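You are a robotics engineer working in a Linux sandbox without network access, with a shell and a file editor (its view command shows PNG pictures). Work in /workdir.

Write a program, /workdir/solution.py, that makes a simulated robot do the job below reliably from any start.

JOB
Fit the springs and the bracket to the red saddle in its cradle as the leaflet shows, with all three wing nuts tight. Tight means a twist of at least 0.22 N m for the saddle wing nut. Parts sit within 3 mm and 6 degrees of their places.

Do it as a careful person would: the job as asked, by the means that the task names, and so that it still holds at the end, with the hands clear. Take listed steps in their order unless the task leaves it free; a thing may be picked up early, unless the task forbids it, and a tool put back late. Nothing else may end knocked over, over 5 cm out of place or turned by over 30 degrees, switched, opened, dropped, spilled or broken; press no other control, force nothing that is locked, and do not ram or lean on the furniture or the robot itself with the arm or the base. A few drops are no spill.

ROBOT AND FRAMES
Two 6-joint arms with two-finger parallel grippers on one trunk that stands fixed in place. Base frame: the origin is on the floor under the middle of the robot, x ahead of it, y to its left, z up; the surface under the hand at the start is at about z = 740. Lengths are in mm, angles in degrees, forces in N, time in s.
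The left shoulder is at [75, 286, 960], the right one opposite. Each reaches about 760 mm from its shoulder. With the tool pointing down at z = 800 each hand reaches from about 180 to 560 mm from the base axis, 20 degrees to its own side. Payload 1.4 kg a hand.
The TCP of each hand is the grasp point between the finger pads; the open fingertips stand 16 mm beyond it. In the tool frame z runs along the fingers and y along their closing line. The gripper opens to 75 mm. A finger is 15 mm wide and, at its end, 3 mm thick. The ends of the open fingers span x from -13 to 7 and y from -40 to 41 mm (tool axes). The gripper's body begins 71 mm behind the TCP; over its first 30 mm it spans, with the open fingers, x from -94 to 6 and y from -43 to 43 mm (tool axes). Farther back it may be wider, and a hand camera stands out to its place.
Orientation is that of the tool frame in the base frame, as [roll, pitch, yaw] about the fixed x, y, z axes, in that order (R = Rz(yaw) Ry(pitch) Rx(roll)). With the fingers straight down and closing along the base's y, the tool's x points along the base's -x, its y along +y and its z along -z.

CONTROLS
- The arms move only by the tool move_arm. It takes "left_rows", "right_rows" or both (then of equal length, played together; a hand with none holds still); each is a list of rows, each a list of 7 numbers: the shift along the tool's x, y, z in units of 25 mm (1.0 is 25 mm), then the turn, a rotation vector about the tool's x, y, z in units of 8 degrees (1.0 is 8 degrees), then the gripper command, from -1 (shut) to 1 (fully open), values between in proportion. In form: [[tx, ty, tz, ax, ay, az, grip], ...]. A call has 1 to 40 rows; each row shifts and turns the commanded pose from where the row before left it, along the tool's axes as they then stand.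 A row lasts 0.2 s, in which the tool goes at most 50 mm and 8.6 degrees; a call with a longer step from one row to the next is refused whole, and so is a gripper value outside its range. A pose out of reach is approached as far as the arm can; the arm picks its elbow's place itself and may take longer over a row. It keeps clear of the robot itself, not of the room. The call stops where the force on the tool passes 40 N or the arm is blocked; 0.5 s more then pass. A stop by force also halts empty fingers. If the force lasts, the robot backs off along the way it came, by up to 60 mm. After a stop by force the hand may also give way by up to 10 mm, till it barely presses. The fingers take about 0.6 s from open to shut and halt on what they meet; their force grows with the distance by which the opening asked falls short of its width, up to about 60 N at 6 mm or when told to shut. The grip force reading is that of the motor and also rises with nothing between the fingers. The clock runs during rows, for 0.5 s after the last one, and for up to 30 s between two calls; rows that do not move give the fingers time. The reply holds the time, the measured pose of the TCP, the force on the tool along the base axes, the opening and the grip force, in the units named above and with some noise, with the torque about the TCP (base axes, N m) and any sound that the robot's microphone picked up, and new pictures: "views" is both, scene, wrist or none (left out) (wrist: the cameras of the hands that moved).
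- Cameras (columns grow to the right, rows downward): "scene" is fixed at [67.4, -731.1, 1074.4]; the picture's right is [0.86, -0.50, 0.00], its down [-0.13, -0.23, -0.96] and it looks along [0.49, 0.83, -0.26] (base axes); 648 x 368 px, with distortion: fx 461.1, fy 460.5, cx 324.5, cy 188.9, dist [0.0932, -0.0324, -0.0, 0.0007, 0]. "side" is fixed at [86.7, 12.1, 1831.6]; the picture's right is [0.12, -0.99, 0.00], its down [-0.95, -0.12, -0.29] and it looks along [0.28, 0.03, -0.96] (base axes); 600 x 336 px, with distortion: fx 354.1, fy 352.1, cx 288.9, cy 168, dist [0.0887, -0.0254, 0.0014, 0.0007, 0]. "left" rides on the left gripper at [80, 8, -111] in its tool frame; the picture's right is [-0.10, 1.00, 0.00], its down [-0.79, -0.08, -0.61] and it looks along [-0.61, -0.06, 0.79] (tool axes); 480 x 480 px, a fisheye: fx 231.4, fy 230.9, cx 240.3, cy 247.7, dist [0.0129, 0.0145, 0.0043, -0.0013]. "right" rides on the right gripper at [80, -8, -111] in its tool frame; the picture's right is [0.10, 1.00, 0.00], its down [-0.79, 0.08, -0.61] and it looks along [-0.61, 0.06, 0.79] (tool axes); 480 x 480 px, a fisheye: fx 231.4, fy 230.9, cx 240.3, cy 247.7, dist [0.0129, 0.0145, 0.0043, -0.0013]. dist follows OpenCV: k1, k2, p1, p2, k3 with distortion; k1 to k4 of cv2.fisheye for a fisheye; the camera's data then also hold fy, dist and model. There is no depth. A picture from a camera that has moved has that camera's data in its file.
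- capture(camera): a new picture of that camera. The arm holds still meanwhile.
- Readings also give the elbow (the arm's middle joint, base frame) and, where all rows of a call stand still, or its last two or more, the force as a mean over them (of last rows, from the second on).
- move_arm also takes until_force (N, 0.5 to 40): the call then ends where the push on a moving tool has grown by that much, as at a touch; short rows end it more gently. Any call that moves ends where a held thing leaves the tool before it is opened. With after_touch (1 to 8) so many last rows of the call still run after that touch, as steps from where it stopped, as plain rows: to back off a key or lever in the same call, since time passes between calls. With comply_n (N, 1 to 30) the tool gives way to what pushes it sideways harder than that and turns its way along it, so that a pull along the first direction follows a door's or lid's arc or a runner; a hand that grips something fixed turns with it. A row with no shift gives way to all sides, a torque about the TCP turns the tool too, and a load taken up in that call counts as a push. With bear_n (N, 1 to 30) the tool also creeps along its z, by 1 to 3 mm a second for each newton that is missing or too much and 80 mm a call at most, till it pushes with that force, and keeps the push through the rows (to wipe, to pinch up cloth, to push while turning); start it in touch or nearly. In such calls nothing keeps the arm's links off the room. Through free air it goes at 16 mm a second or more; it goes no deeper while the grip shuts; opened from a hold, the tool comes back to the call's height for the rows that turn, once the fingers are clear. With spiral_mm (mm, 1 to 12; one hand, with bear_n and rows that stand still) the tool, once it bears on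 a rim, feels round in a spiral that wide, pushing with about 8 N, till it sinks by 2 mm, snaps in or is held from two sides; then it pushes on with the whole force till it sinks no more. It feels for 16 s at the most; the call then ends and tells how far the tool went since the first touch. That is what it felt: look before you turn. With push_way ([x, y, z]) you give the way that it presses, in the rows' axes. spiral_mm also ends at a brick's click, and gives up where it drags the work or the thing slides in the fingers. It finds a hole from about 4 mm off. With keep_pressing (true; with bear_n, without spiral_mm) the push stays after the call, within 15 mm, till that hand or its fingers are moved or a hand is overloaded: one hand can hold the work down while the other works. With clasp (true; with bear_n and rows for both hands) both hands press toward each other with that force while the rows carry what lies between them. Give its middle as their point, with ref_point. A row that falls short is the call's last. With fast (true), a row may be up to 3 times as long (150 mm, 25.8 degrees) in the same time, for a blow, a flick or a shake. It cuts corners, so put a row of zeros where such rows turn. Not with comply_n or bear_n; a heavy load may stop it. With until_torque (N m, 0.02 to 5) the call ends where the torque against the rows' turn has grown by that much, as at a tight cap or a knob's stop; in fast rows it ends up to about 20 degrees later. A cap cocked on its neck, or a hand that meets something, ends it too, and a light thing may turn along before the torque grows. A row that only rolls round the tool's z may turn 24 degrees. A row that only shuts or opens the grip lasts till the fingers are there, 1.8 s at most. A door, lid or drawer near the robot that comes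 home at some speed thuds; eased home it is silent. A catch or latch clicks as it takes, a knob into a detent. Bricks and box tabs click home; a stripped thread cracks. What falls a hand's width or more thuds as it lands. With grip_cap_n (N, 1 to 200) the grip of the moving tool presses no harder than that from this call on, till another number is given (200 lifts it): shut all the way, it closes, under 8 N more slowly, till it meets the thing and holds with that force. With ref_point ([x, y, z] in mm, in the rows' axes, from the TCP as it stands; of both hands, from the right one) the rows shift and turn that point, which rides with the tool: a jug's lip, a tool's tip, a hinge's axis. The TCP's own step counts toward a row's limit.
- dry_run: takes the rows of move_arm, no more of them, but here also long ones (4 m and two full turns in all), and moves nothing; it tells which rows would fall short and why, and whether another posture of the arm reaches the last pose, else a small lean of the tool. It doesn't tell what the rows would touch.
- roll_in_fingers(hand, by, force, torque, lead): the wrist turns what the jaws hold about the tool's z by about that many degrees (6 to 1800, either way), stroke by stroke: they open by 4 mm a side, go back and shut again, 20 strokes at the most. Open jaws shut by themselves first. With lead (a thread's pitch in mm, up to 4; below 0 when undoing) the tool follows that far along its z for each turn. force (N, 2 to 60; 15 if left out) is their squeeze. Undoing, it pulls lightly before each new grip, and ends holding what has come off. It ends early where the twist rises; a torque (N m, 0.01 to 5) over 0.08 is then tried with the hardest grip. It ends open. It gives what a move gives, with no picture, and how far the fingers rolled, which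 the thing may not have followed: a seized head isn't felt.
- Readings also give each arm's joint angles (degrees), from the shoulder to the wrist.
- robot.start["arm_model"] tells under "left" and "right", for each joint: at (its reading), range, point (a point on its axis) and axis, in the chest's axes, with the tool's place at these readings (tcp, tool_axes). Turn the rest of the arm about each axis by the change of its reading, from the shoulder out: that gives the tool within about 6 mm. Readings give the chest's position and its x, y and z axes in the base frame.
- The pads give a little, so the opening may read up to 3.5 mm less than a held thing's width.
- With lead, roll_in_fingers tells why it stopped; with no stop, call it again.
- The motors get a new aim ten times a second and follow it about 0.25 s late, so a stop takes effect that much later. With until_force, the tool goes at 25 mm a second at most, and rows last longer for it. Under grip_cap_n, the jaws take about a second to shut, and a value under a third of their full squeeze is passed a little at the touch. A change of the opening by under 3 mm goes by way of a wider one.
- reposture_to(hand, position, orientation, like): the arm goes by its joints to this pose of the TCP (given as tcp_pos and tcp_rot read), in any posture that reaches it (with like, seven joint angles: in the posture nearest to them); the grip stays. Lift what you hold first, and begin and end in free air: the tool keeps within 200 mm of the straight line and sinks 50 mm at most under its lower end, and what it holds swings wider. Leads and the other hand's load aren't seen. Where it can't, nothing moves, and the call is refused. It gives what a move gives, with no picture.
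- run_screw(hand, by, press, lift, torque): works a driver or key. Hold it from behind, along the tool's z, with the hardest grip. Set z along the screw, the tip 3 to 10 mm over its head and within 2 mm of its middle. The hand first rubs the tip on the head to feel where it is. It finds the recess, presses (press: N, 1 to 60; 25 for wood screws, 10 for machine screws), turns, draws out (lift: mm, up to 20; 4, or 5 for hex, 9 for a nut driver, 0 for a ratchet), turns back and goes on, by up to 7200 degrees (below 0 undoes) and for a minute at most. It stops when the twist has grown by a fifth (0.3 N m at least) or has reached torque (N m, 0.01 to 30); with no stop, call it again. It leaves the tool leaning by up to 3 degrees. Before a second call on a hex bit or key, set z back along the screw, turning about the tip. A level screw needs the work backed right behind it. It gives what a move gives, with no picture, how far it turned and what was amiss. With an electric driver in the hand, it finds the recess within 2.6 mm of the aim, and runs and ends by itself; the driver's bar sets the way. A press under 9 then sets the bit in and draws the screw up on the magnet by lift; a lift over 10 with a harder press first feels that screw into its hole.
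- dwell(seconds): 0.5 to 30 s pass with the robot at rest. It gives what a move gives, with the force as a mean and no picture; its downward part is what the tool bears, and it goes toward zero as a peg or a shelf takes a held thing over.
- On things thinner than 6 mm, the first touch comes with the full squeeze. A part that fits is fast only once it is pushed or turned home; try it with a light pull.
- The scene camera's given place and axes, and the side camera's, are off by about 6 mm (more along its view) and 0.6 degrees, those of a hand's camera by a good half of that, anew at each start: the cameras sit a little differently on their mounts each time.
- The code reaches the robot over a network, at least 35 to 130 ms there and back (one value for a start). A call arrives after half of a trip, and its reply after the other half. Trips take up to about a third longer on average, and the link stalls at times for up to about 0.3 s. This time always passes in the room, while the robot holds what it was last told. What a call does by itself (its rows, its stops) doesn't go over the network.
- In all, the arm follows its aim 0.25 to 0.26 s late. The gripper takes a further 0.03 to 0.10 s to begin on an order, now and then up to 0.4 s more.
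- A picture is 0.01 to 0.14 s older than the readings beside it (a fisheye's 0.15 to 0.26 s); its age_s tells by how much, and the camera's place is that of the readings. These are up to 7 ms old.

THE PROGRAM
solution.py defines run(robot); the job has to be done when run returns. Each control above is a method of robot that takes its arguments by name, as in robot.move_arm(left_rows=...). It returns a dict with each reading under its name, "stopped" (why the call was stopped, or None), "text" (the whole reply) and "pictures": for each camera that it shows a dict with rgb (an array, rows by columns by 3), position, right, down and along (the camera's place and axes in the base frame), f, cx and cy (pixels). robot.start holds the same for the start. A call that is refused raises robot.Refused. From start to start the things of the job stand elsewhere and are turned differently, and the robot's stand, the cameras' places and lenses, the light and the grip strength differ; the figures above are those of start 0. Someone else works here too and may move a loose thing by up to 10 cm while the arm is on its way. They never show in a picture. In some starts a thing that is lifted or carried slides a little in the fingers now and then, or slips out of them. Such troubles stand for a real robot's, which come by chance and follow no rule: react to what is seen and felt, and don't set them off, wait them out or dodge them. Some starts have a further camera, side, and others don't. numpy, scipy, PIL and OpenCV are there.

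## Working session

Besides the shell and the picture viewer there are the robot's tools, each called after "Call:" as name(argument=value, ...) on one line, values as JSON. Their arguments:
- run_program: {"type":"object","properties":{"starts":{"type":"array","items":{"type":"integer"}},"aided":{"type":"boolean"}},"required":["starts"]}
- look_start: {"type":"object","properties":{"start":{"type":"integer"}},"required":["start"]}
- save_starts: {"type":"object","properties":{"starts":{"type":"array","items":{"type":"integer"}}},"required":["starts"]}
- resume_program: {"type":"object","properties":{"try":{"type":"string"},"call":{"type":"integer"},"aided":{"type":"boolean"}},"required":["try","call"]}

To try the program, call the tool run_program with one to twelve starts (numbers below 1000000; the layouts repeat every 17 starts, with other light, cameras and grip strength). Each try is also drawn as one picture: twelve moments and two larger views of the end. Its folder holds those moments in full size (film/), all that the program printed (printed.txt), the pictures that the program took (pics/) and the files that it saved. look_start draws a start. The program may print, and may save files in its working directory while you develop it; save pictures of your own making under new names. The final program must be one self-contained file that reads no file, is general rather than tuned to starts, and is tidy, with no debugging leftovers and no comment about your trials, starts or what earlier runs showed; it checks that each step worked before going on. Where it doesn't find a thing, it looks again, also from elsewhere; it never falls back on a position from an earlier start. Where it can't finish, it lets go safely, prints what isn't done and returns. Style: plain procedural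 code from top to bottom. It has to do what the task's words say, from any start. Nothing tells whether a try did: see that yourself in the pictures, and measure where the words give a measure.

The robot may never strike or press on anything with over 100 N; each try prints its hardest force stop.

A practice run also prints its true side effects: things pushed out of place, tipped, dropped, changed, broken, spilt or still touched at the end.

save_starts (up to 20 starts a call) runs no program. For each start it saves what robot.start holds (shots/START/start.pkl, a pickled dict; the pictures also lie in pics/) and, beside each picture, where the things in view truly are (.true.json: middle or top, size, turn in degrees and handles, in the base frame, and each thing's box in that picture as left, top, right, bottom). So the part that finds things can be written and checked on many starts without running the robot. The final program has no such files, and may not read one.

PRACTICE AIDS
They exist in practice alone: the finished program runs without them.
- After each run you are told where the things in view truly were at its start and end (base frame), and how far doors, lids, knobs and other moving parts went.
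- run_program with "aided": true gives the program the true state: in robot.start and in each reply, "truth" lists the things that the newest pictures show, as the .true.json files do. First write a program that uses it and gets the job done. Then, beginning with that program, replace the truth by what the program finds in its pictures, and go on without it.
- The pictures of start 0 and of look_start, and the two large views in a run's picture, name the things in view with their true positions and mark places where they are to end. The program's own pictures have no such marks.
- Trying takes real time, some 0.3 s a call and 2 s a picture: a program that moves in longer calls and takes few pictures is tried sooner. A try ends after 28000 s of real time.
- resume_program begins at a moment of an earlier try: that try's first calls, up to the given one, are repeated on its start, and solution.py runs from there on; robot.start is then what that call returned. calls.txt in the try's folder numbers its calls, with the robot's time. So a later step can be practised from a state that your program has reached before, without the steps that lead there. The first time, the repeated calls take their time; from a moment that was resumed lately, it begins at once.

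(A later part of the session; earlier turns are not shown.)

```bash
cd /workdir; cat src/30_bench.py src/40_parts.py
```

```text
# ---------------------------------------------------------------- the saddle and the bench round it
# The saddle's frame lies on the floor under its middle, with the nose toward -y.

TABLE_TOP, BOARD_TOP, CRADLE_TOP, PAN_TOP, RIM_TOP, STUD_TOP = 740.0, 749.0, 752.0, 757.0, 769.0, 822.0
TABLE_FRONT, TABLE_BACK = -191.0, 318.0
SADDLE_CIRCLES = [(60.7, 94.3), (-116.7, 39.8)]
STUDS = np.array([[58.0, 61.5], [-58.0, 61.5], [0.0, -123.5]])
PEGS = [(0, -162)] + [(side * x, y) for x, y in ((45, -130), (103, 59), (43, 152)) for side in (-1, 1)]
# Blocks as (x from, x to, y from, y to, top): the cradle, the parts board and its three ridges.
BLOCKS = [(-111, 111, -178, 178, CRADLE_TOP), (-147, 171, -405, -214, BOARD_TOP)] + [
    (-64, -34, y - 4, y + 4, 757.0) for y in (-373.5, -309.5, -245.5)]
# Room left to the neighbouring jobs, and the leaflets, which lean back from LEAFLET_FOOT.
NEIGHBOURS = [(-15, 130, -770, -620, 900), (-80, 100, -900, -790, 800), (-152, -38, 438, 750, 805),
              (0, 170, 458, 545, 950), (-35, 450, 600, 750, 1020)]
LEAFLETS, LEAFLET_FOOT = [(-212, 212), (-900, -474)], 125.0
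MAP_LOW, MAP_HIGH = np.array([-350.0, -900.0]), np.array([450.0, 750.0])

bench = {}


def saddle_rim(count=90):
    """Points round the saddle's rim, and their outward directions."""
    (rear, big), (nose, small) = SADDLE_CIRCLES
    lean = np.arcsin((big - small) / (rear - nose))
    back, front = np.linspace(-lean, np.pi + lean, count // 2), np.linspace(np.pi + lean, 2 * np.pi - lean, count // 6)
    share = np.linspace(0, 1, count // 6 + 2)[1:-1]
    turn = np.r_[back, 0 * share + back[-1], front, 0 * share + front[-1]]
    blend = np.r_[0 * back, share, 0 * front + 1, 1 - share]
    outward = np.c_[np.cos(turn), np.sin(turn), 0 * turn]
    centres = np.c_[0 * blend, rear + blend * (nose - rear), 0 * blend + RIM_TOP]
    return centres + outward * (big + blend * (small - big))[:, None], outward


def saddle_outline(eye):
    points, outward = saddle_rim()
    far = (unit(points - eye) * outward).sum(1) > -0.05
    return [(points[far], np.cross(UP, outward[far]), outward[far], "red")]


def fixed_heights():
    """Height map of the fixed things, 1 mm a cell, in the saddle's frame."""
    x, y, heights = np.moveaxis(np.float32(level_grid(MAP_LOW, MAP_HIGH, TABLE_TOP)), 2, 0)
    heights = np.ascontiguousarray(heights)
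    heights[(x < TABLE_FRONT) | (x > TABLE_BACK)] = 0
    for x0, x1, y0, y1, top in BLOCKS + NEIGHBOURS:
        heights[(x >= x0) & (x <= x1) & (y >= y0) & (y <= y1)] = top
    for y0, y1 in LEAFLETS:
        sheet = (x >= LEAFLET_FOOT) & (y >= y0) & (y <= y1)
        heights[sheet] = np.minimum(TABLE_TOP + 20 + 1.7 * (x[sheet] - LEAFLET_FOOT), 1020)
    rim = np.int32(saddle_rim()[0][:, :2] - MAP_LOW + 0.5)[:, ::-1]
    cv2.fillConvexPoly(heights, rim, PAN_TOP)
    cv2.polylines(heights, [rim], True, RIM_TOP, 4)
    for x, y in np.int32(np.array(PEGS) - MAP_LOW):
        cv2.circle(heights, (y, x), 7, RIM_TOP + 1, -1)
    return heights


def height_at(points, heights=None):
    cells = np.clip(local(bench["frame"], points)[..., :2], MAP_LOW, MAP_HIGH - 1) - MAP_LOW + 0.5
    return (bench["heights"] if heights is None else heights)[cells[..., 0].astype(int), cells[..., 1].astype(int)]


def find_saddle(pictures):
    """The saddle's rough pose: where its shape best covers the red in the pictures, or None."""
    grid = level_grid([0, -700], [900, 800], RIM_TOP - 8, 5.0)
    votes, seen = 0.0, 0.2
    for picture in pictures:
        pixels = project(picture, grid)
        red, green, blue = np.moveaxis(sample(picture["colour"], pixels) + 0.02, 2, 0)
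        weight = sample(picture["open"], pixels, cv2.INTER_NEAREST) * unit(grid - picture["camera"][0])[..., 2] ** 2
        votes = votes + 10 * weight * np.where((red > 1.4 * green) & (red * blue > 1.35 * green ** 2), 1, -1)
        seen = seen + 10 * weight
    best, pose = 0.4, None
    for yaw in range(0, 360, 5):
        shape = np.zeros((81, 81), np.float32)
        cv2.fillConvexPoly(shape, np.int32((saddle_rim()[0] @ rot([0, 0, yaw]).T)[:, 1::-1] / 5 + 40.5), 1)
        border = cv2.dilate(shape, np.ones((11, 11))) - shape
        score = cv2.filter2D(np.float32(votes / seen), -1, (shape / shape.sum() - border / border.sum()) / 2)
        if score.max() > best:
            best, pose = score.max(), (grid.reshape(-1, 3)[score.argmax()] * [1, 1, 0], rot([0, 0, yaw]))
    return pose


# ---------------------------------------------------------------- the parts' shapes
# A part's frame lies in the middle of its underside, as fitted. Its round body is a list of tubes:
# (inner radius, outer radius below, outer radius above, z from, z to).

TUBES = {"pad": [(4.4, 16, 16, 0, 7), (4.4, 9.5, 9.5, 7, 10.5), (4.4, 9.5, 7.3, 10.5, 13)],
         "spring": [(10.5, 14, 14, 0, 40)],
         "spacer": [(10.3, 13, 13, 0, 43)],
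         "cup": [(4.4, 7.3, 9.5, 0, 2.5), (4.4, 9.5, 9.5, 2.5, 7), (4.4, 15.5, 15.5, 7, 10)],
         "bracket": [(9, 11.2, 11.2, 4, 74)],
         "washer": [(4.5, 11, 11, 0, 2)],
         "nut": [(3.9, 8.5, 7.15, 0, 11)],
         "block": [(3, 15, 15, 0, 72)],
         "stud": [(0, 4, 4, -20, -1), (0, 4, 3, -1, 0)]}
WING = np.array([(7.5, 3.3), (15, 6.5), (19.5, 10), (20.5, 21), (18.5, 23), (14, 23), (11.5, 20.5), (7, 11)])
WING_THICKNESS, PLATE_THICKNESS = 3.8, 4.0
POST = np.array([0.0, -8.5])
PLATE = np.array([(15, -130), (15, 55), (74, 55), (74, 85), (-74, 85), (-74, 55), (-15, 55), (-15, -130)], float)

parts = []


def within(polygon, u, v):
    inside = np.zeros(np.shape(u), bool)
    for (u0, v0), (u1, v1) in zip(polygon, np.roll(polygon, 1, axis=0)):
        if v0 != v1:
            inside ^= ((v0 > v) != (v1 > v)) & (u < u0 + (v - v0) * (u1 - u0) / (v1 - v0))
    return inside


def solid(kind, points):
    x, y, z = np.moveaxis(points, -1, 0)
    r = np.hypot(x, y)
    inside = np.zeros(r.shape, bool)
    for hole, below, above, z0, z1 in TUBES[kind]:
        inside |= (z >= z0) & (z <= z1) & (r >= hole) & (r <= below + (z - z0) / (z1 - z0) * (above - below))
    if kind == "nut":
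        inside |= (np.abs(y) < WING_THICKNESS / 2) & within(WING, np.abs(x), z)
    if kind == "bracket":
        inside |= (z >= 0) & (z <= PLATE_THICKNESS) & within(PLATE, x, y)
    return inside


def circle(count):
    turn = np.arange(count) * 2 * np.pi / count
    return np.c_[np.cos(turn), np.sin(turn), 0 * turn]


@cache
def skin(kind, spacing):
    """Points all over a part's surface."""
    points = []
    for hole, below, above, z0, z1 in TUBES[kind]:
        corners = [(hole, z0), (below, z0), (above, z1), (hole, z1)]
        for r, z in np.vstack([corners, polyline(corners + corners[:1], spacing)[0]]):
            points.append(r * circle(int(6.3 * r / spacing) + 4) + z * UP)
    if kind in ("nut", "bracket"):
        polygon = WING if kind == "nut" else PLATE
        flat = level_grid(polygon.min(0), polygon.max(0), 0, spacing).reshape(-1, 3)[:, :2]
        flat = np.vstack([flat[within(polygon, *flat.T)], polygon, polyline([*polygon, polygon[0]], spacing)[0]])
        if kind == "nut":
            points += [np.insert(flat * [side, 1], 1, y * WING_THICKNESS / 2, axis=1)
                       for side in (-1, 1) for y in np.linspace(-1, 1, int(WING_THICKNESS / spacing) + 2)]
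        else:
            points += [np.insert(flat, 2, z, axis=1) for z in (0, PLATE_THICKNESS)]
    return np.vstack(points)


def height_of(kind):
    return WING[:, 1].max() if kind == "nut" else TUBES[kind][-1][4]


def middle(part):
    return apply(part["pose"], UP * height_of(part["kind"]) / 2)


def part_outline(kind, eye):
    """The edges of a part that show from eye: a dark part's contour, and a metal part's rims too."""
    channel = {"pad": "dark", "bracket": "dark"}.get(kind, "colour")
    edges = []
    for hole, below, above, z0, z1 in TUBES[kind]:
        for r, z, face in ((below, z0, -1), (above, z1, 1)):
            ring = circle(int(2 * r) + 8)
            sight = unit(eye - r * ring - z * UP)
            end_shows = face * sight[:, 2] > 0
            side_shows = (sight * (ring + UP * (below - above) / (z1 - z0))).sum(1) > 0
            rim = end_shows & (channel == "colour") & (kind != "stud")
            keep = rim | ((end_shows != side_shows) & (channel == "dark" or z1 - z0 > 3 or kind == "stud"))
            edges.append(np.c_[r * ring + z * UP, np.cross(UP, ring), ring + 0.3 * face * UP, rim][keep])
            ring = circle(int(2 * hole) + 8)
            if rim.all() and face * sight[0, 2] > 0.3:
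                edges.append(np.c_[hole * ring + z * UP, np.cross(UP, ring), 0.3 * face * UP - ring, ring[:, 2] + 1])
        for side in (-1, 1) if z1 - z0 > 3 and np.hypot(*eye[:2]) > 0.25 * abs(eye[2]) else ():
            out = rot(UP * side * np.degrees(np.arccos(min(1, below / np.hypot(*eye[:2]))))) @ unit(eye * [1, 1, 0])
            points, tangents = polyline([below * out + z0 * UP, above * out + z1 * UP], 2.5)
            edges.append(np.c_[points, tangents, 0 * points + out, 0 * points[:, 0]])
    if kind == "nut":
        for side in (-1, 1):
            points, tangents = polyline(np.insert(WING * [side, 1], 1, 0, axis=1), 2.5)
            out = side * np.cross([0, 1, 0], tangents)
            face = -np.sign(((eye - points) * out).sum(1) * eye[1])[:, None] * np.array([0, 1, 0])
            edges.append(np.c_[points + face * WING_THICKNESS / 2, tangents, out + face, 0 * points[:, 0]])
    if kind == "bracket":
        lines = [polyline(np.insert([*PLATE, PLATE[0]], 2, 0, axis=1), 5)]
        lines += [(5 * circle(12) + [*(hole - POST), 0], np.cross(circle(12), UP)) for hole in STUDS]
        for points, tangents in lines:
            out = np.cross(tangents, UP)
            face = -np.sign(((eye - points) * out).sum(1))[:, None] * UP
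            edges.append(np.c_[points + (face + UP) * PLATE_THICKNESS / 2, tangents, out + face, 0 * points[:, 0]])
    points, tangents, outward, rim = np.split(np.vstack(edges), [3, 6, 9], axis=1)
    steps = np.r_[0.3, 0.7, np.arange(1.2, 110 if kind == "bracket" else 45, 1.2)]
    sight = unit(eye - points)[:, None] * steps[:, None]
    beside = (points + 0.5 * unit(outward))[:, None]
    keep = ~solid(kind, beside + sight).any(1) & ((rim[:, 0] > 0) | ~solid(kind, beside - sight).any(1))
    keep &= ~solid(kind, points + 0.2 * outward * [-1, -1, 1]) | (rim[:, 0] == 0)
    return [(points[keep], tangents[keep], outward[keep], channel)]


def map_obstacles(without=None):
    """Bring the height maps up to date: with every thing as it is, and with every thing widened."""
    heights = bench["heights"].copy()
    for x, y in np.int32(STUDS - MAP_LOW + 0.5):
        cv2.circle(heights, (y, x), 4, STUD_TOP, -1)
    for part in parts:
        if part is not without:
            points = local(bench["frame"], apply(part["pose"], skin(part["kind"], 0.8)))
            cells = np.int32(np.clip(points[:, :2], MAP_LOW, MAP_HIGH - 1) - MAP_LOW + 0.5)
            np.maximum.at(heights, tuple(cells.T), points[:, 2])
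    bench["near"] = cv2.dilate(heights, np.ones((5, 5)))
    bench["wide"] = cv2.dilate(heights, cv2.getStructuringElement(cv2.MORPH_ELLIPSE, (23, 23)))
```

```bash
cd /workdir; cat src/50_motion.py src/60_plan.py
```

```text
# ---------------------------------------------------------------- moving an arm
# "aim" is the commanded posture. A moving joint trails it by FRICTION degrees; a joint that is
# held back pushes with STIFFNESS N m for each further degree.

FRICTION = np.array([0.28, 0.5, 0.4, 0.33, 0.33, 0.33])
STIFFNESS = np.radians([80.0, 80, 80, 10, 10, 10])
PARKED = {"left": np.array([35.0, -10, 95, 75, 0, 0]), "right": np.array([-35.0, -10, 95, 75, 0, 0])}


def take_readings(reply):
    for hand in HANDS:
        axes = Rotation.from_euler("xyz", reply[hand + "_tcp_rot"], degrees=True).as_matrix()
        arms[hand].update(q=inverse(hand, (np.array(reply[hand + "_tcp_pos"]), axes)),
                          width=reply[hand + "_gripper_width"], force=np.array(reply[hand + "_wrist_force"]),
                          torque=np.array(reply[hand + "_wrist_torque"]))


def joints(hand):
    arm = arms[hand]
    return arm["q"] - arm["error"][12:18] * np.tanh((arm["aim"] - arm["q"]) / 0.1)


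def tool_pose(hand, q=None):
    return true_tool(hand, joints(hand) if q is None else q, 0, arms[hand]["error"])


def posture(hand, pose):
    """The joint angles that truly put the tool at this pose."""
    error = arms[hand]["error"]
    q = inverse(hand, shifted(pose, -error[24:])) - error[:6]
    return q - error[6:12] * gravity_torque(hand, q - error[6:12] * gravity_torque(hand, q))


def joint_room(hand, poses):
    """How many degrees the joints are from their limits, for a pose or a stack of them."""
    error = arms[hand]["error"]
    q = inverse(hand, shifted(poses, -error[24:])) - error[:6]
    return np.minimum(q - JOINT_LOW, JOINT_HIGH - q).min(-1)


def play(robot, hand, path, opening=None, **options):
    """Command the postures of the path, one row each, with more rows where a step is too long."""
    arm = arms[hand]
    arm["opening"] = arm["opening"] if opening is None else opening
    grip = float(np.clip(2 * arm["opening"] / FULL_OPENING - 1, -1, 1))
    rows, aims, pose, todo = [], [arm["aim"]], forward(hand, arm["aim"]), list(path)
    while todo:
        following = forward(hand, todo[0])
        shift, turn = local(pose, following[0]), rotvec(pose[1].T @ following[1])
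        pieces = int(max(np.linalg.norm(shift) / 49, np.linalg.norm(turn) / 8.5)) + 1
        if pieces > 1:
            todo[:1] = np.linspace(aims[-1], todo[0], pieces + 1)[1:]
            continue
        rows.append([float(v) for v in (*shift / 25, *turn / 8, grip)])
        aims.append(todo.pop(0))
        pose = following
    for first in range(0, len(rows), 40):
        reply = robot.move_arm(**{hand + "_rows": rows[first:first + 40]}, **options)
        take_readings(reply)
        if reply["stopped"] or "out of reach" in reply["text"]:
            arm.update(aim=arm["q"], astray=True)
            return False
        arm["aim"] = aims[min(first + 40, len(rows))]
    return True


def set_fingers(robot, hand, opening, **options):
    play(robot, hand, [arms[hand]["aim"]] * 2, opening, **options)
    return arms[hand]["width"]


def leaning(hand, q, force):
    """How far the joints' aims have to lead for the tool to push with this force."""
    (tcp, _), points, axes = chain(hand, q)
    return (np.cross(tcp - points, force) * axes).sum(1) / 1000 / STIFFNESS


def follow(robot, hand, poses, press=0.0, opening=None, **options):
    """Take the tool through the poses, one row each, with each joint's aim leading by its friction."""
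    trailing, path = joints(hand), []
    for pose in poses:
        q = posture(hand, pose)
        trailing = np.clip(trailing, q - 0.3, q + 0.3)
        path.append(q + FRICTION * np.tanh((q - trailing) / 0.12) + leaning(hand, q, -press * UP))
    return play(robot, hand, np.clip(path, JOINT_LOW - 2, JOINT_HIGH + 2), opening, **options)


def glide(robot, hand, goal, speed=50.0, **options):
    """Move the tool along a straight line, slowing down toward its end."""
    start = tool_pose(hand)
    shift, turn = goal[0] - start[0], rotvec(goal[1] @ start[1].T)
    count = int(max(np.linalg.norm(shift), 2 * np.linalg.norm(turn)) / (0.13 * speed)) + 2
    shares = np.sin(np.linspace(0, np.pi / 2, count + 1)[1:])
    return follow(robot, hand, [(start[0] + t * shift, rot(t * turn) @ start[1]) for t in shares], **options)


def take_picture(robot, hand):
    arm = arms[hand]
    shot = robot.capture(camera=hand)["pictures"][hand]
    return make_picture(hand, shot, arm["q"], arm["aim"] - arm["q"], arm["width"])


def tool_points(width):
    """Points on the ends of the fingers, and points on the rest of the hand and its camera."""
    heights, front, back, thick = np.array(FINGER_SECTIONS[::-1]).T

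    def fingers(levels, spacing):
        return [(x, side * (width / 2 + y), z) for z in levels for side in (-1, 1)
                for rear in [np.interp(z, heights, back)] for y in (0, np.interp(z, heights, thick))
                for x in np.linspace(rear, np.interp(z, heights, front), int((6 - rear) / spacing) + 2)]

    body = [(x, y, z) for x in np.linspace(-94, 8, 6) for y in np.linspace(-50, 50, 6) for z in (-68, -100)]
    camera = [(80 + 19 * np.sin(a), y, -111 + 19 * np.cos(a)) for a in np.arange(-1.2, 3, 0.6) for y in (-18, 0, 18)]
    bar = [(x, y, -125) for x in (20, 40, 60) for y in (-15, 15)]
    return np.array(fingers((TIP, 12, 7, 1, -6, -14), 5)), np.array(fingers((-28, -44, -60), 18) + body + camera + bar)


def clearance(poses, width, load=None):
    """For a stack of tool poses: the least height of the fingers' ends and the load over the things
    on the bench, and that of the rest of the hand."""
    ends, rest = tool_points(width)
    gaps = []
    for points, heights in ((ends if load is None else np.vstack([ends, load]), "near"), (rest, "wide")):
        places = poses[0][:, None] + points @ np.swapaxes(poses[1], 1, 2)
        gaps.append((places[..., 2] - height_at(places, bench[heights])).min(1))
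    return gaps


def stack(poses):
    return np.array([pose[0] for pose in poses]), np.array([pose[1] for pose in poses])


def raised(hand, q, by):
    """The posture with the hand lifted from the shoulder by about so much."""
    points = chain(hand, q)[1]
    lift = np.degrees(by / np.linalg.norm(points[3] - points[1]))
    return np.clip(q + lift * np.array([0, -1, 0, 0.8, 0, 0]), JOINT_LOW, JOINT_HIGH)


def route(hand, goal, width):
    """The corners of the lowest path to the posture that stays well clear of the things on the bench."""
    start, held = arms[hand]["aim"], arms[hand]["held"]
    ends, rest = tool_points(width)
    points = np.vstack([ends[::3], rest] + ([apply(held["grip"], skin(held["kind"], 8))] if held else []))

    def gaps(a, b):
        path = np.linspace(a, b, int(np.abs(b - a).max() / 1.5) + 2)
        places = np.array([apply(tool_pose(hand, q), points) for q in path])
        return (places[..., 2] - height_at(places, bench["wide"])).min(1)

    lifts = (0, 25, 50, 80, 120, 170)
    ways_out = [[raised(hand, q, by) for by in lifts] for q in (start, goal)]
    dips = [[min(gap.min() - min(gap[0] - 2, 12), 0) for gap in map(partial(gaps, ways[0]), ways)] for ways in ways_out]
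    best = None
    for first, second in sorted(np.ndindex(len(lifts), len(lifts)), key=sum):
        corners = [start, ways_out[0][first], ways_out[1][second], goal]
        margin = min(12 + np.abs(goal - start).max(), 32)
        spare = min(gaps(*corners[1:3]).min() - margin, 0) + dips[0][first] + dips[1][second]
        if best is None or spare > best[0] + 1:
            best = spare, corners
        if spare >= 0:
            break
    return best[1]


def paced(hand, corners):
    """Rows that speed up and slow down smoothly from each corner to the next."""
    path = []
    for a, b in zip(corners, corners[1:]):
        length = max(np.abs(b - a).max() / 5.5, np.linalg.norm(forward(hand, b)[0] - forward(hand, a)[0]) / 35)
        if length > 0.01:
            steps = np.minimum(np.hanning(int(length) + 4)[1:-1], 0.6)
            path += list(a + np.outer(np.cumsum(steps) / steps.sum(), b - a))
    return path + [corners[-1]] * 2


def travel(robot, hand, goal, opening=None):
    """Go to a posture through free air, after the other arm has made room."""
    other = HANDS[hand == "left"]
    if np.abs(arms[other]["aim"] - PARKED[other]).max() > 3:
        play(robot, other, paced(other, route(other, PARKED[other], arms[other]["width"])))
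    corners = route(hand, goal, max(arms[hand]["width"], opening or 0))
    return play(robot, hand, paced(hand, corners), opening)


# ---------------------------------------------------------------- planning grips and placings
# The band of each part that the fingers hold: (radius, z from, z to).

BANDS = {"pad": (16, 0, 7), "spring": (14, 18, 40), "spacer": (13, 21, 43), "cup": (15.5, 7, 10),
         "bracket": (11.2, 46, 74), "washer": (11, 0, 2), "nut": (8, 1, 11)}
TILTS = np.arange(-45, 86, 2.5)
HOVER = 30.0


def contacts(part, direction):
    """The points of the part that a finger meets which closes on it from that direction."""
    radius, low, high = BANDS[part["kind"]]
    inward = direction @ part["pose"][1]
    points = radius * unit(inward * [1, 1, 0]) + np.outer(np.linspace(low, high, 5), UP)
    if part["kind"] == "nut":
        wing = np.insert(polyline(WING, 2)[0], 1, 0, axis=1)
        points = np.vstack([points, wing, wing * [-1, 1, 1]])
    return apply(part["pose"], points[points @ inward > (points @ inward).max() - 0.8])


def depth_in_fingers(poses, points):
    """For a stack of tool poses: how far inside the finger's face the best of the points lies."""
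    x, _, z = np.moveaxis((points - poses[0][:, None]) @ poses[1], 2, 0)
    _, front, back, _ = FINGER_SECTIONS[0]
    return np.minimum(np.minimum(TIP - z, front - x), 0.77 * (x - back) + 0.64 * (TIP - z)).max(1)


def ease(hand, poses, rise):
    """A score of how easily the arm takes these poses and rises from them; below 0 it cannot."""
    room = np.minimum(joint_room(hand, poses), joint_room(hand, shifted(poses, rise * UP)))
    return np.minimum(room - 1, 0.5 + 0.1 * np.minimum(room, 25))


def grips(part, hand, squeeze=14.0):
    """The ways to take the part with the fingers closing level, best first."""
    found = []
    for yaw in np.arange(0, 360, 5.0) + np.degrees(np.arctan2(part["pose"][1][1, 0], part["pose"][1][0, 0])):
        closing = pointing(yaw, 0)[:, 1]
        sides = contacts(part, closing), contacts(part, -closing)
        span = sides[0].mean(0) - sides[1].mean(0)
        skew, opening = angle(span, closing), span @ closing + squeeze
        if skew > 24:
            continue
        axes = np.array([pointing(yaw, tilt) for tilt in TILTS])
        tips = np.c_[5.6 * np.clip(TILTS / 40, -1.15, 1), 0 * TILTS, 0 * TILTS + TIP]
        poses = sides[1].mean(0) + span / 2 - 9 * UP - (axes @ tips[..., None])[..., 0], axes
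        ends, rest = clearance(poses, opening)
        lift = np.maximum(np.where(ends < 3, -ends, 0), 5 - rest)
        poses = shifted(poses, np.outer(lift, UP))
        depth = np.minimum(*(depth_in_fingers(poses, side) for side in sides))
        easy = ease(hand, poses, HOVER)
        score = np.minimum(depth, 6) + easy + 0.1 * np.minimum(rest + lift, 20) - 0.04 * np.abs(TILTS) - 0.2 * skew
        found += [{"hand": hand, "tool": (poses[0][i], axes[i]), "tilt": TILTS[i], "opening": opening,
                   "width": span @ closing, "touch": ends[i] + lift[i] < 0.1, "score": score[i]}
                  for i in np.flatnonzero((depth > 1.2) & (easy > 0))]
    return sorted(found, key=lambda grip: -grip["score"])


def placings(hand, grip, target, opening, rise, yaws=np.arange(0, 360, 5.0)):
    """(score, the part's pose) of each way to bring a held part to the target, turned about the vertical."""
    targets = [(target[0], rot(yaw * UP) @ target[1]) for yaw in yaws]
    poses = stack([compose(pose, invert(grip)) for pose in targets])
    easy = ease(hand, poses, rise)
    if easy.max() <= 0:
        return []
    ends, rest = clearance(poses, opening)
    score = easy + 0.1 * np.minimum(rest, 20)
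    return sorted([(score[i], targets[i]) for i in np.flatnonzero((easy > 0) & (ends > -3) & (rest > 3))],
                  key=lambda way: -way[0])


def stud_pose(stud, z=STUD_TOP):
    return apply(bench["saddle"], [*STUDS[stud], z]), bench["saddle"][1]
```

```bash
cd /workdir; cat src/70_survey.py src/80_handle.py; cat dev/mk.sh dev/rec.py dev/aid.py dev/e2.py
```

```text
# ---------------------------------------------------------------- looking round
# Postures of the left arm that look down from high up; the right arm mirrors them.
HIGH_VIEWS = np.array([[-50.0, 20, 85, 60, 0, 0], [-55, 27, 80, 62, -20, 60], [-15, 25, 78, 55, 20, -60],
                       [-10, 10, 95, 60, 0, 0]])
# Closer views, as (x and y in the saddle's frame, distance, tilt, lean to the side, roll).
CLOSE_VIEWS = {"right": [(-90, -450, 190, 0, 0, 0), (40, -470, 200, 10, 15, -50), (200, -400, 190, 20, 0, 0),
                         (220, -290, 190, 20, -10, 35), (60, -300, 170, 10, 0, 0), (0, -330, 190, 0, 20, 70),
                         (-110, -300, 170, 0, -15, -60), (-120, -160, 180, 10, 0, 0), (30, -190, 190, 20, -10, -30),
                         (0, -60, 220, 25, 10, 30)],
               "left": [(0, 330, 230, 0, 0, 0), (20, 300, 230, 15, -15, -60), (0, 80, 200, 0, 15, 60),
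                        (40, 60, 190, 20, 0, 0), (-120, 40, 190, 0, -10, -40), (0, -60, 200, 5, -20, -60),
                        (-120, -130, 180, 0, 0, 0), (10, -150, 190, 20, 10, 40), (-70, -280, 190, 15, 0, 0),
                        (50, -280, 200, 25, -10, -25)]}


def view_posture(hand, target, distance, tilt, side=0, roll=0):
    """The posture nearest to the wished view of the target, or None."""
    heading = np.degrees(np.arctan2(*(target - BASE[hand])[1::-1]))
    sight = rot([0, -15, 0]) @ UP
    costs, poses = [], []
    for more in range(-10, 51, 5):
        for share in (1, 0.5, 0):
            axes = rot(heading * UP) @ rot([side * share, 0, 0]) @ pointing(0, tilt + more, roll * share)
            for farther in range(0, 200, 15):
                costs.append(abs(more) / 10 + farther / 30 + 3 * (1 - share))
                poses.append((target - axes @ (MOUNT[hand][0] + sight * (distance + farther)), axes))
    poses = stack(poses)
    free = (joint_room(hand, poses) > 5) & (np.minimum(*clearance(poses, FULL_OPENING)) > 22)
    best = np.where(free, costs, np.inf).argmin()
    return posture(hand, (poses[0][best], poses[1][best])) if free.any() else None


def look_at(robot, hand, target, *view):
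    """A list with the picture of the target from this view, empty if the arm can't take it."""
    goal = view_posture(hand, target, *view)
    if goal is None or not travel(robot, hand, goal, FULL_OPENING):
        return []
    return [take_picture(robot, hand)]


def studs_outline(eye):
    outline = []
    for top in np.insert(STUDS, 2, STUD_TOP, axis=1):
        outline += [(points + top, *rest) for points, *rest in part_outline("stud", eye - top)]
    return outline


def place_bench(pictures):
    rough = find_saddle(pictures)
    if rough:
        pose, _ = fit_pose(saddle_outline, rough, pictures, [20, 20, 5, 1e-3, 1e-3, 5], [8, 4, 2, 1.5])
        bench["saddle"] = pose[0] * [1, 1, 0], pose[1]
        bench["frame"] = pose[0] * [1, 1, 0], np.eye(3)
    return rough


def survey(robot):
    """Look at the bench from many sides, calibrate the arms and find the saddle. Returns the pictures."""
    take_readings(robot.start)
    for arm in arms.values():
        arm["aim"] = arm["q"]
    pictures = []
    for hand, other, mirror in (("left", "right", 1), ("right", "left", [-1, 1, 1, 1, -1, -1])):
        play(robot, other, paced(other, [arms[other]["aim"], PARKED[other]]))
        for goal in HIGH_VIEWS * mirror:
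            play(robot, hand, paced(hand, [arms[hand]["aim"], goal]))
            pictures.append(take_picture(robot, hand))
    bench["heights"] = fixed_heights()
    if not (calibrate(pictures, match_features(pictures), (10, 5, 2, 1)) and place_bench(pictures)):
        return None
    map_obstacles()
    y = np.arange(MAP_LOW[1], MAP_HIGH[1])
    bench["near"] = bench["wide"] = np.maximum(bench["wide"], np.where((y < -430) | (y > 170), 815, 793))
    for hand, views in CLOSE_VIEWS.items():
        for x, y, *view in views:
            pictures += look_at(robot, hand, apply(bench["frame"], [x, y, TABLE_TOP]), *view)
    matches = match_features(pictures)
    calibrate(pictures, matches, (10, 5, 2, 1))
    place_bench(pictures)
    if not (calibrate(pictures, matches, (3, 1.5, 0.7, 0.4, 0.4), height_at) and place_bench(pictures)):
        return None
    near = [p for p in pictures if np.linalg.norm(p["camera"][0] - bench["frame"][0] - STUD_TOP * UP) < 330]
    bench["saddle"], _ = fit_pose(studs_outline, bench["saddle"], near, [3, 3, 1e-3, 1e-3, 1e-3, 1], [4, 3, 2, 1.5])
    map_obstacles()
    return pictures


# ---------------------------------------------------------------- taking a part

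def hidden_by(picture, points):
    """The picture without the region that these points span."""
    mask = picture["open"].copy()
    cv2.fillConvexPoly(mask, cv2.convexHull(np.int32(project(picture, points))), 0)
    return dict(picture, open=cv2.erode(mask, np.ones((3, 3))))


def see_held(hand, picture):
    """Measure how the part sits in the fingers. Returns the share of its outline that shows."""
    held = arms[hand]["held"]
    pose = compose(picture["tool"], held["grip"])
    closing = picture["tool"][1][:, 1]
    axes = np.c_[unit(np.cross(closing, UP)), closing, UP]
    pose, support = fit_pose(partial(part_outline, held["kind"]), pose, [picture], [3, 1, 0.2, 1, 2, 2],
                             [6, 4, 2, 1.5], axes=axes)
    held["grip"] = compose(invert(picture["tool"]), pose)
    return support


def held_pose(hand):
    return compose(tool_pose(hand), arms[hand]["held"]["grip"])


def bring(robot, hand, pose, speed=50.0, **options):
    return glide(robot, hand, compose(pose, invert(arms[hand]["held"]["grip"])), speed, **options)


def take(robot, part, grip):
    hand, tool = grip["hand"], grip["tool"]
    if not travel(robot, hand, posture(hand, shifted(tool, (HOVER + 8) * UP)), grip["opening"]):
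        return False
    for height in (14, 0):
        picture = take_picture(robot, hand)
        pose, support = fit_pose(partial(part_outline, part["kind"]), part["pose"], [picture],
                                 [3, 3, 1e-3, 1e-3, 1e-3, 1e-3], [6, 4, 2, 1.5])
        log('take', part['kind'], pose[0] - part['pose'][0], support)
        tool, part["pose"] = shifted(tool, pose[0] - part["pose"][0]), pose
        glide(robot, hand, shifted(tool, height * UP), 30, press=2.0 * (grip["touch"] and not height))
        log('  at', height, local(tool, tool_pose(hand)[0] - height * UP), tool_pose(hand)[0][2] - tool[0][2], arms[hand]['force'])
    width = set_fingers(robot, hand, 0)
    log('  shut', width, grip['width'], local(tool, tool_pose(hand)[0]), arms[hand]['force'])
    hold = compose(invert(tool_pose(hand)), part["pose"])
    arms[hand]["held"] = {"kind": part["kind"], "grip": (hold[0] * [1, 0, 1], hold[1])}
    glide(robot, hand, shifted(tool, HOVER * UP))
    support = see_held(hand, take_picture(robot, hand))
    log('  held', arms[hand]['width'], support, arms[hand]['held']['grip'][0], hold[0], rotvec(arms[hand]['held']['grip'][1] @ hold[1].T))
    return arms[hand]["width"] > grip["width"] - 5


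def see_stud(hand, picture, stud):
    held = arms[hand]["held"]
    if held:
        picture = hidden_by(picture, apply(compose(picture["tool"], held["grip"]), skin(held["kind"], 3)))
    return fit_pose(partial(part_outline, "stud"), stud_pose(stud), [picture], [3, 3, 1e-3, 1e-3, 1e-3, 1e-3], [6, 4, 2, 1.5])


#!/bin/bash
cd /workdir; cat src/*.py dev/rec.py "$@" > solution.py; python -m py_compile solution.py
# dev recorder: wraps the robot, logs every call to log.pkl (append mode) and log.txt
import pickle, time, traceback, types
np.set_printoptions(suppress=True, precision=2, linewidth=250)
REC = {'n': 0, 'clock': 0, 'truth': [], 't0': time.time(), 'pics': 0}
def log(*a):
    with open('log.txt', 'a') as f: print('[%d %.0f]' % (REC['n'], REC['clock']), *[('%.2f' % x if isinstance(x, (float, np.floating)) else x) for x in a], file=f)
def dump(**e):
    with open('log.pkl', 'ab') as f: pickle.dump(dict(e, n=REC['n']), f)
def note_truth(T):
    for t in T or []:
        REC['truth'] = [k for k in REC['truth'] if not (k['name'] == t['name'] and np.abs(np.array(k['centre']) - t['centre']).max() < 8)] + [t]
_take_picture, _play = take_picture, play
def take_picture(robot, hand):
    p = _take_picture(robot, hand); REC['pics'] += 1; p['n'] = REC['n']
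    dump(kind='pic', hand=hand, shot=REC['shot'], q=p['q'], lag=p['lag'], width=p['width'], truth=REC['now'], error=arms[hand]['error'].copy())
    return p
def play(robot, hand, path, opening=None, **o):
    r = _play(robot, hand, path, opening, **o)
    dump(kind='move', hand=hand, **{k: arms[hand][k] for k in ('q', 'aim', 'width', 'force', 'torque')})
    return r
def recorded(robot):
    def wrap(name):
        def f(**k):
            r = getattr(robot, name)(**k); REC['n'] += 1; REC['last'] = r
            REC['clock'] = r.get('clock', REC['clock'])
            if name == 'capture':
                REC['shot'] = r['pictures'][k['camera']]; REC['now'] = r.get('truth'); note_truth(r.get('truth'))
            elif r.get('stopped'): log('STOPPED', r['stopped'])
            if name != 'capture':
                for l in r['text'].split('\n'):
                    if 'sound' in l or 'thud' in l or 'click' in l or 'crack' in l or 'short' in l: log('TEXT', l)
            return r
        return f
    note_truth(robot.start.get('truth'))
    return types.SimpleNamespace(start=robot.start, Refused=robot.Refused, **{n: wrap(n) for n in ('move_arm', 'capture', 'dwell', 'roll_in_fingers', 'reposture_to', 'dry_run')})
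def run(robot):
    try: main(recorded(robot))
    except Exception: log(traceback.format_exc()); print(traceback.format_exc()[-600:])
    log('END real %.0f s, pics %d' % (time.time() - REC['t0'], REC['pics']))
KIND={'rubber pad':'pad','coil spring':'spring','nose spacer':'spacer','spring cup':'cup','saddle bracket':'bracket','saddle washer':'washer','saddle wing nut':'nut','pedal block':'block'}
def truth_parts(T,P=None):
    out=[]
    for t in T:
        if t['name'] in KIND:
            k=KIND[t['name']];R=rot([0,0,t['yaw']+(90 if k=='bracket' else 0)])@rot([t['tilt'],0,0]);c=np.array(t['centre'],float)
            pose=(c-R@[0,-22.5*(k=='bracket'),height_of(k)/2],R)
            if t['tilt']<3:
                z=height_at(pose[0]);pose[0][2]=z if abs(z-pose[0][2])<2 else t['foot_top_z'][0]
                if P:
                    Q=sorted(P,key=lambda p:np.linalg.norm(p['camera'][0]-c))[:7]
                    pose,_=fit_pose(partial(part_outline,k),pose,Q,[3,3,.001,.001,.001,5],[4,2,1.5])
            out.append(dict(kind=k,pose=pose,tilt=t['tilt'],truth=t))
    return out
rng=np.random.default_rng(int(time.time()*1e6)%2**31)
def direct(kind,studs):
    best=None
    for part in parts:
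        if part['kind']!=kind or part['tilt']>3: continue
        map_obstacles(part)
        for hand in HANDS:
            seen=set()
            for g in grips(part,hand):
                if g['tilt'] in seen or abs(g['tilt'])>35 or (kind=='nut' and g['width']>20): continue
                seen.add(g['tilt']);hold=compose(invert(g['tool']),part['pose'])
                for st in studs:
                    W=placings(hand,hold,stud_pose(st,800),g['opening'],45)
                    sc=g['score']+W[0][0]-.1*abs(g['tilt']) if W else 0
                    if W and (best is None or sc>best[0]): best=(sc,part,g,st,W[0][1])
    return best
def state(tag,hand,top,**k):
    p=held_pose(hand);a=arms[hand]
    log(tag,p[0]-top[0],'tilt',rotvec(p[1]@top[1].T),'F',a['force'],'Tz',a['torque'][2],'lag',a['aim']-a['q'],'w',a['width'],*k.values())
    dump(kind='state',tag=tag,rel=p[0]-top[0],force=a['force'],torque=a['torque'],q=a['q'],aim=a['aim'],hand=hand,part=a['held']['kind'],**k)
    return p[0]-top[0]
def resync(robot,hand):
    a=arms[hand];q=a['q'].copy();p,R=forward(hand,q)
    r=robot.reposture_to(hand=hand,position=[float(v) for v in p],orientation=[float(v) for v in Rotation.from_matrix(R).as_euler('xyz',degrees=True)])
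    take_readings(r);a['aim']=q;log('resync',q-a['q'],r['text'][:200].replace('\n','|'))
def main(robot):
    P=survey(robot);log('cal',bench['frame'][0],bench['saddle'][0],rotvec(bench['saddle'][1]))
    dump(kind='cal',error={h:arms[h]['error'] for h in HANDS},frame=bench['frame'],saddle=bench['saddle'])
    T=[]
    for t in REC['truth'][::-1]:
        if sum(k['name']==t['name'] for k in T)<4: T.append(t)
    parts[:]=truth_parts(T,P);map_obstacles()
    for kind in ('pad','washer','nut'):
        b=direct(kind,[0,1,2])
        if not b: log('no plan',kind);continue
        _,part,g,st,target=b;hand=g['hand'];map_obstacles();log('PLAN',kind,hand,st,g['tilt'],g['touch'],part['pose'][0],part['truth']['centre'])
        ok=take(robot,part,g)
        parts[:]=[p for p in parts if p is not part];map_obstacles()
        if not ok: arms[hand]['held']=None;set_fingers(robot,hand,50);continue
        top=(stud_pose(st)[0],target[1])
        travel(robot,hand,posture(hand,compose(shifted(top,28*UP),invert(arms[hand]['held']['grip']))))
        for z in (22,18):
            bring(robot,hand,shifted(top,z*UP),25);pic=take_picture(robot,hand);g0=arms[hand]['held']['grip'][0];s1=see_held(hand,pic);S,s2=see_stud(hand,pic,st)
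            log('stud',S[0]-stud_pose(st)[0],s2,'held',arms[hand]['held']['grip'][0]-g0,s1);top=(S[0],top[1])
            dump(kind='fit',held=dict(arms[hand]['held']),stud=S)
        def rnd(r):
            a=rng.uniform(0,6.28);return r*np.array([np.cos(a),np.sin(a),0])
        def peck(o,press=2.):
            bring(robot,hand,shifted(top,o+3*UP),20);state('hover',hand,top,o=o)
            bring(robot,hand,shifted(top,o-4*UP),15,press=press);return state('peck',hand,top,o=o)
        def up():
            bring(robot,hand,shifted(top,10*UP),30);return state('up',hand,top)
        for r in (0,0,0,1,1,1.5,1.5,2,2,3)[:10 if kind!='nut' else 7]:
            peck(rnd(r));up()
        if kind!='nut':
            for k in range(5):
                o=rnd(3);d=peck(o)
                for amp in (2,4,6,9):
                    if d[2]<-2.5: break
                    t=np.arange(1,25)/24;a=2*np.pi*2*t;rr=amp*(.6+.4*t)
                    follow(robot,hand,[compose(shifted(top,o+[x,y,-4]),invert(arms[hand]['held']['grip'])) for x,y in zip(rr*np.cos(a),rr*np.sin(a))],press=[0,1,0,1,3][k])
                    d=state('wiggle',hand,top,amp=amp)
                up()
            for k in range(2):
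                o=rnd(3);d=peck(o,0)
                play(robot,hand,[arms[hand]['aim']]*2,bear_n=4,spiral_mm=[5,10][k],push_way=[float(v) for v in -UP@tool_pose(hand)[1]]);arms[hand]['aim']=arms[hand]['q']
                log(REC['last']['text'][:330].replace('\n','|'));state('spiral',hand,top);up();up();resync(robot,hand)
            for k in range(8):
                d=peck(rnd(min(k,2)*.7))
                if d[2]<-2.5: break
                up()
            bring(robot,hand,shifted(top,-35*UP),30);state('down',hand,top)
        else:
            d=peck(rnd(0),4);hold=invert(arms[hand]['held']['grip'])
            def span(sg):
                n=0
                while n<100 and joint_room(hand,compose((top[0],rot(sg*(n+5)*UP)@top[1]),hold))>2: n+=5
                return n
            a,b=span(1),span(-1);log('span',a,b)
            def turn(a,b,press):
                follow(robot,hand,[compose((top[0]-3*UP,rot(t*UP)@top[1]),hold) for t in np.linspace(a,b,int(abs(a-b)/4)+2)],press=press);state('turn',hand,top,to=b)
            turn(0,a,3)
            for x,y in zip(np.linspace(a,-b,5),np.linspace(a,-b,5)[1:]): turn(x,y,3)
            take_picture(robot,hand);top=(top[0],rot(-b*UP)@top[1])
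            bring(robot,hand,shifted(top,3*UP),15);state('pull',hand,top)
            bring(robot,hand,shifted(top,-2*UP),15);state('back',hand,top)
        set_fingers(robot,hand,arms[hand]['width']+10);arms[hand]['held']=None;take_picture(robot,hand)
        t=tool_pose(hand);glide(robot,hand,shifted(t,(870-t[0][2])*UP));take_picture(robot,hand)
        log('end',[(t['name'],t['centre'],t['tilt'],t['foot_top_z']) for t in REC['now'] if np.linalg.norm((t['centre']-top[0])[:2])<40])
```

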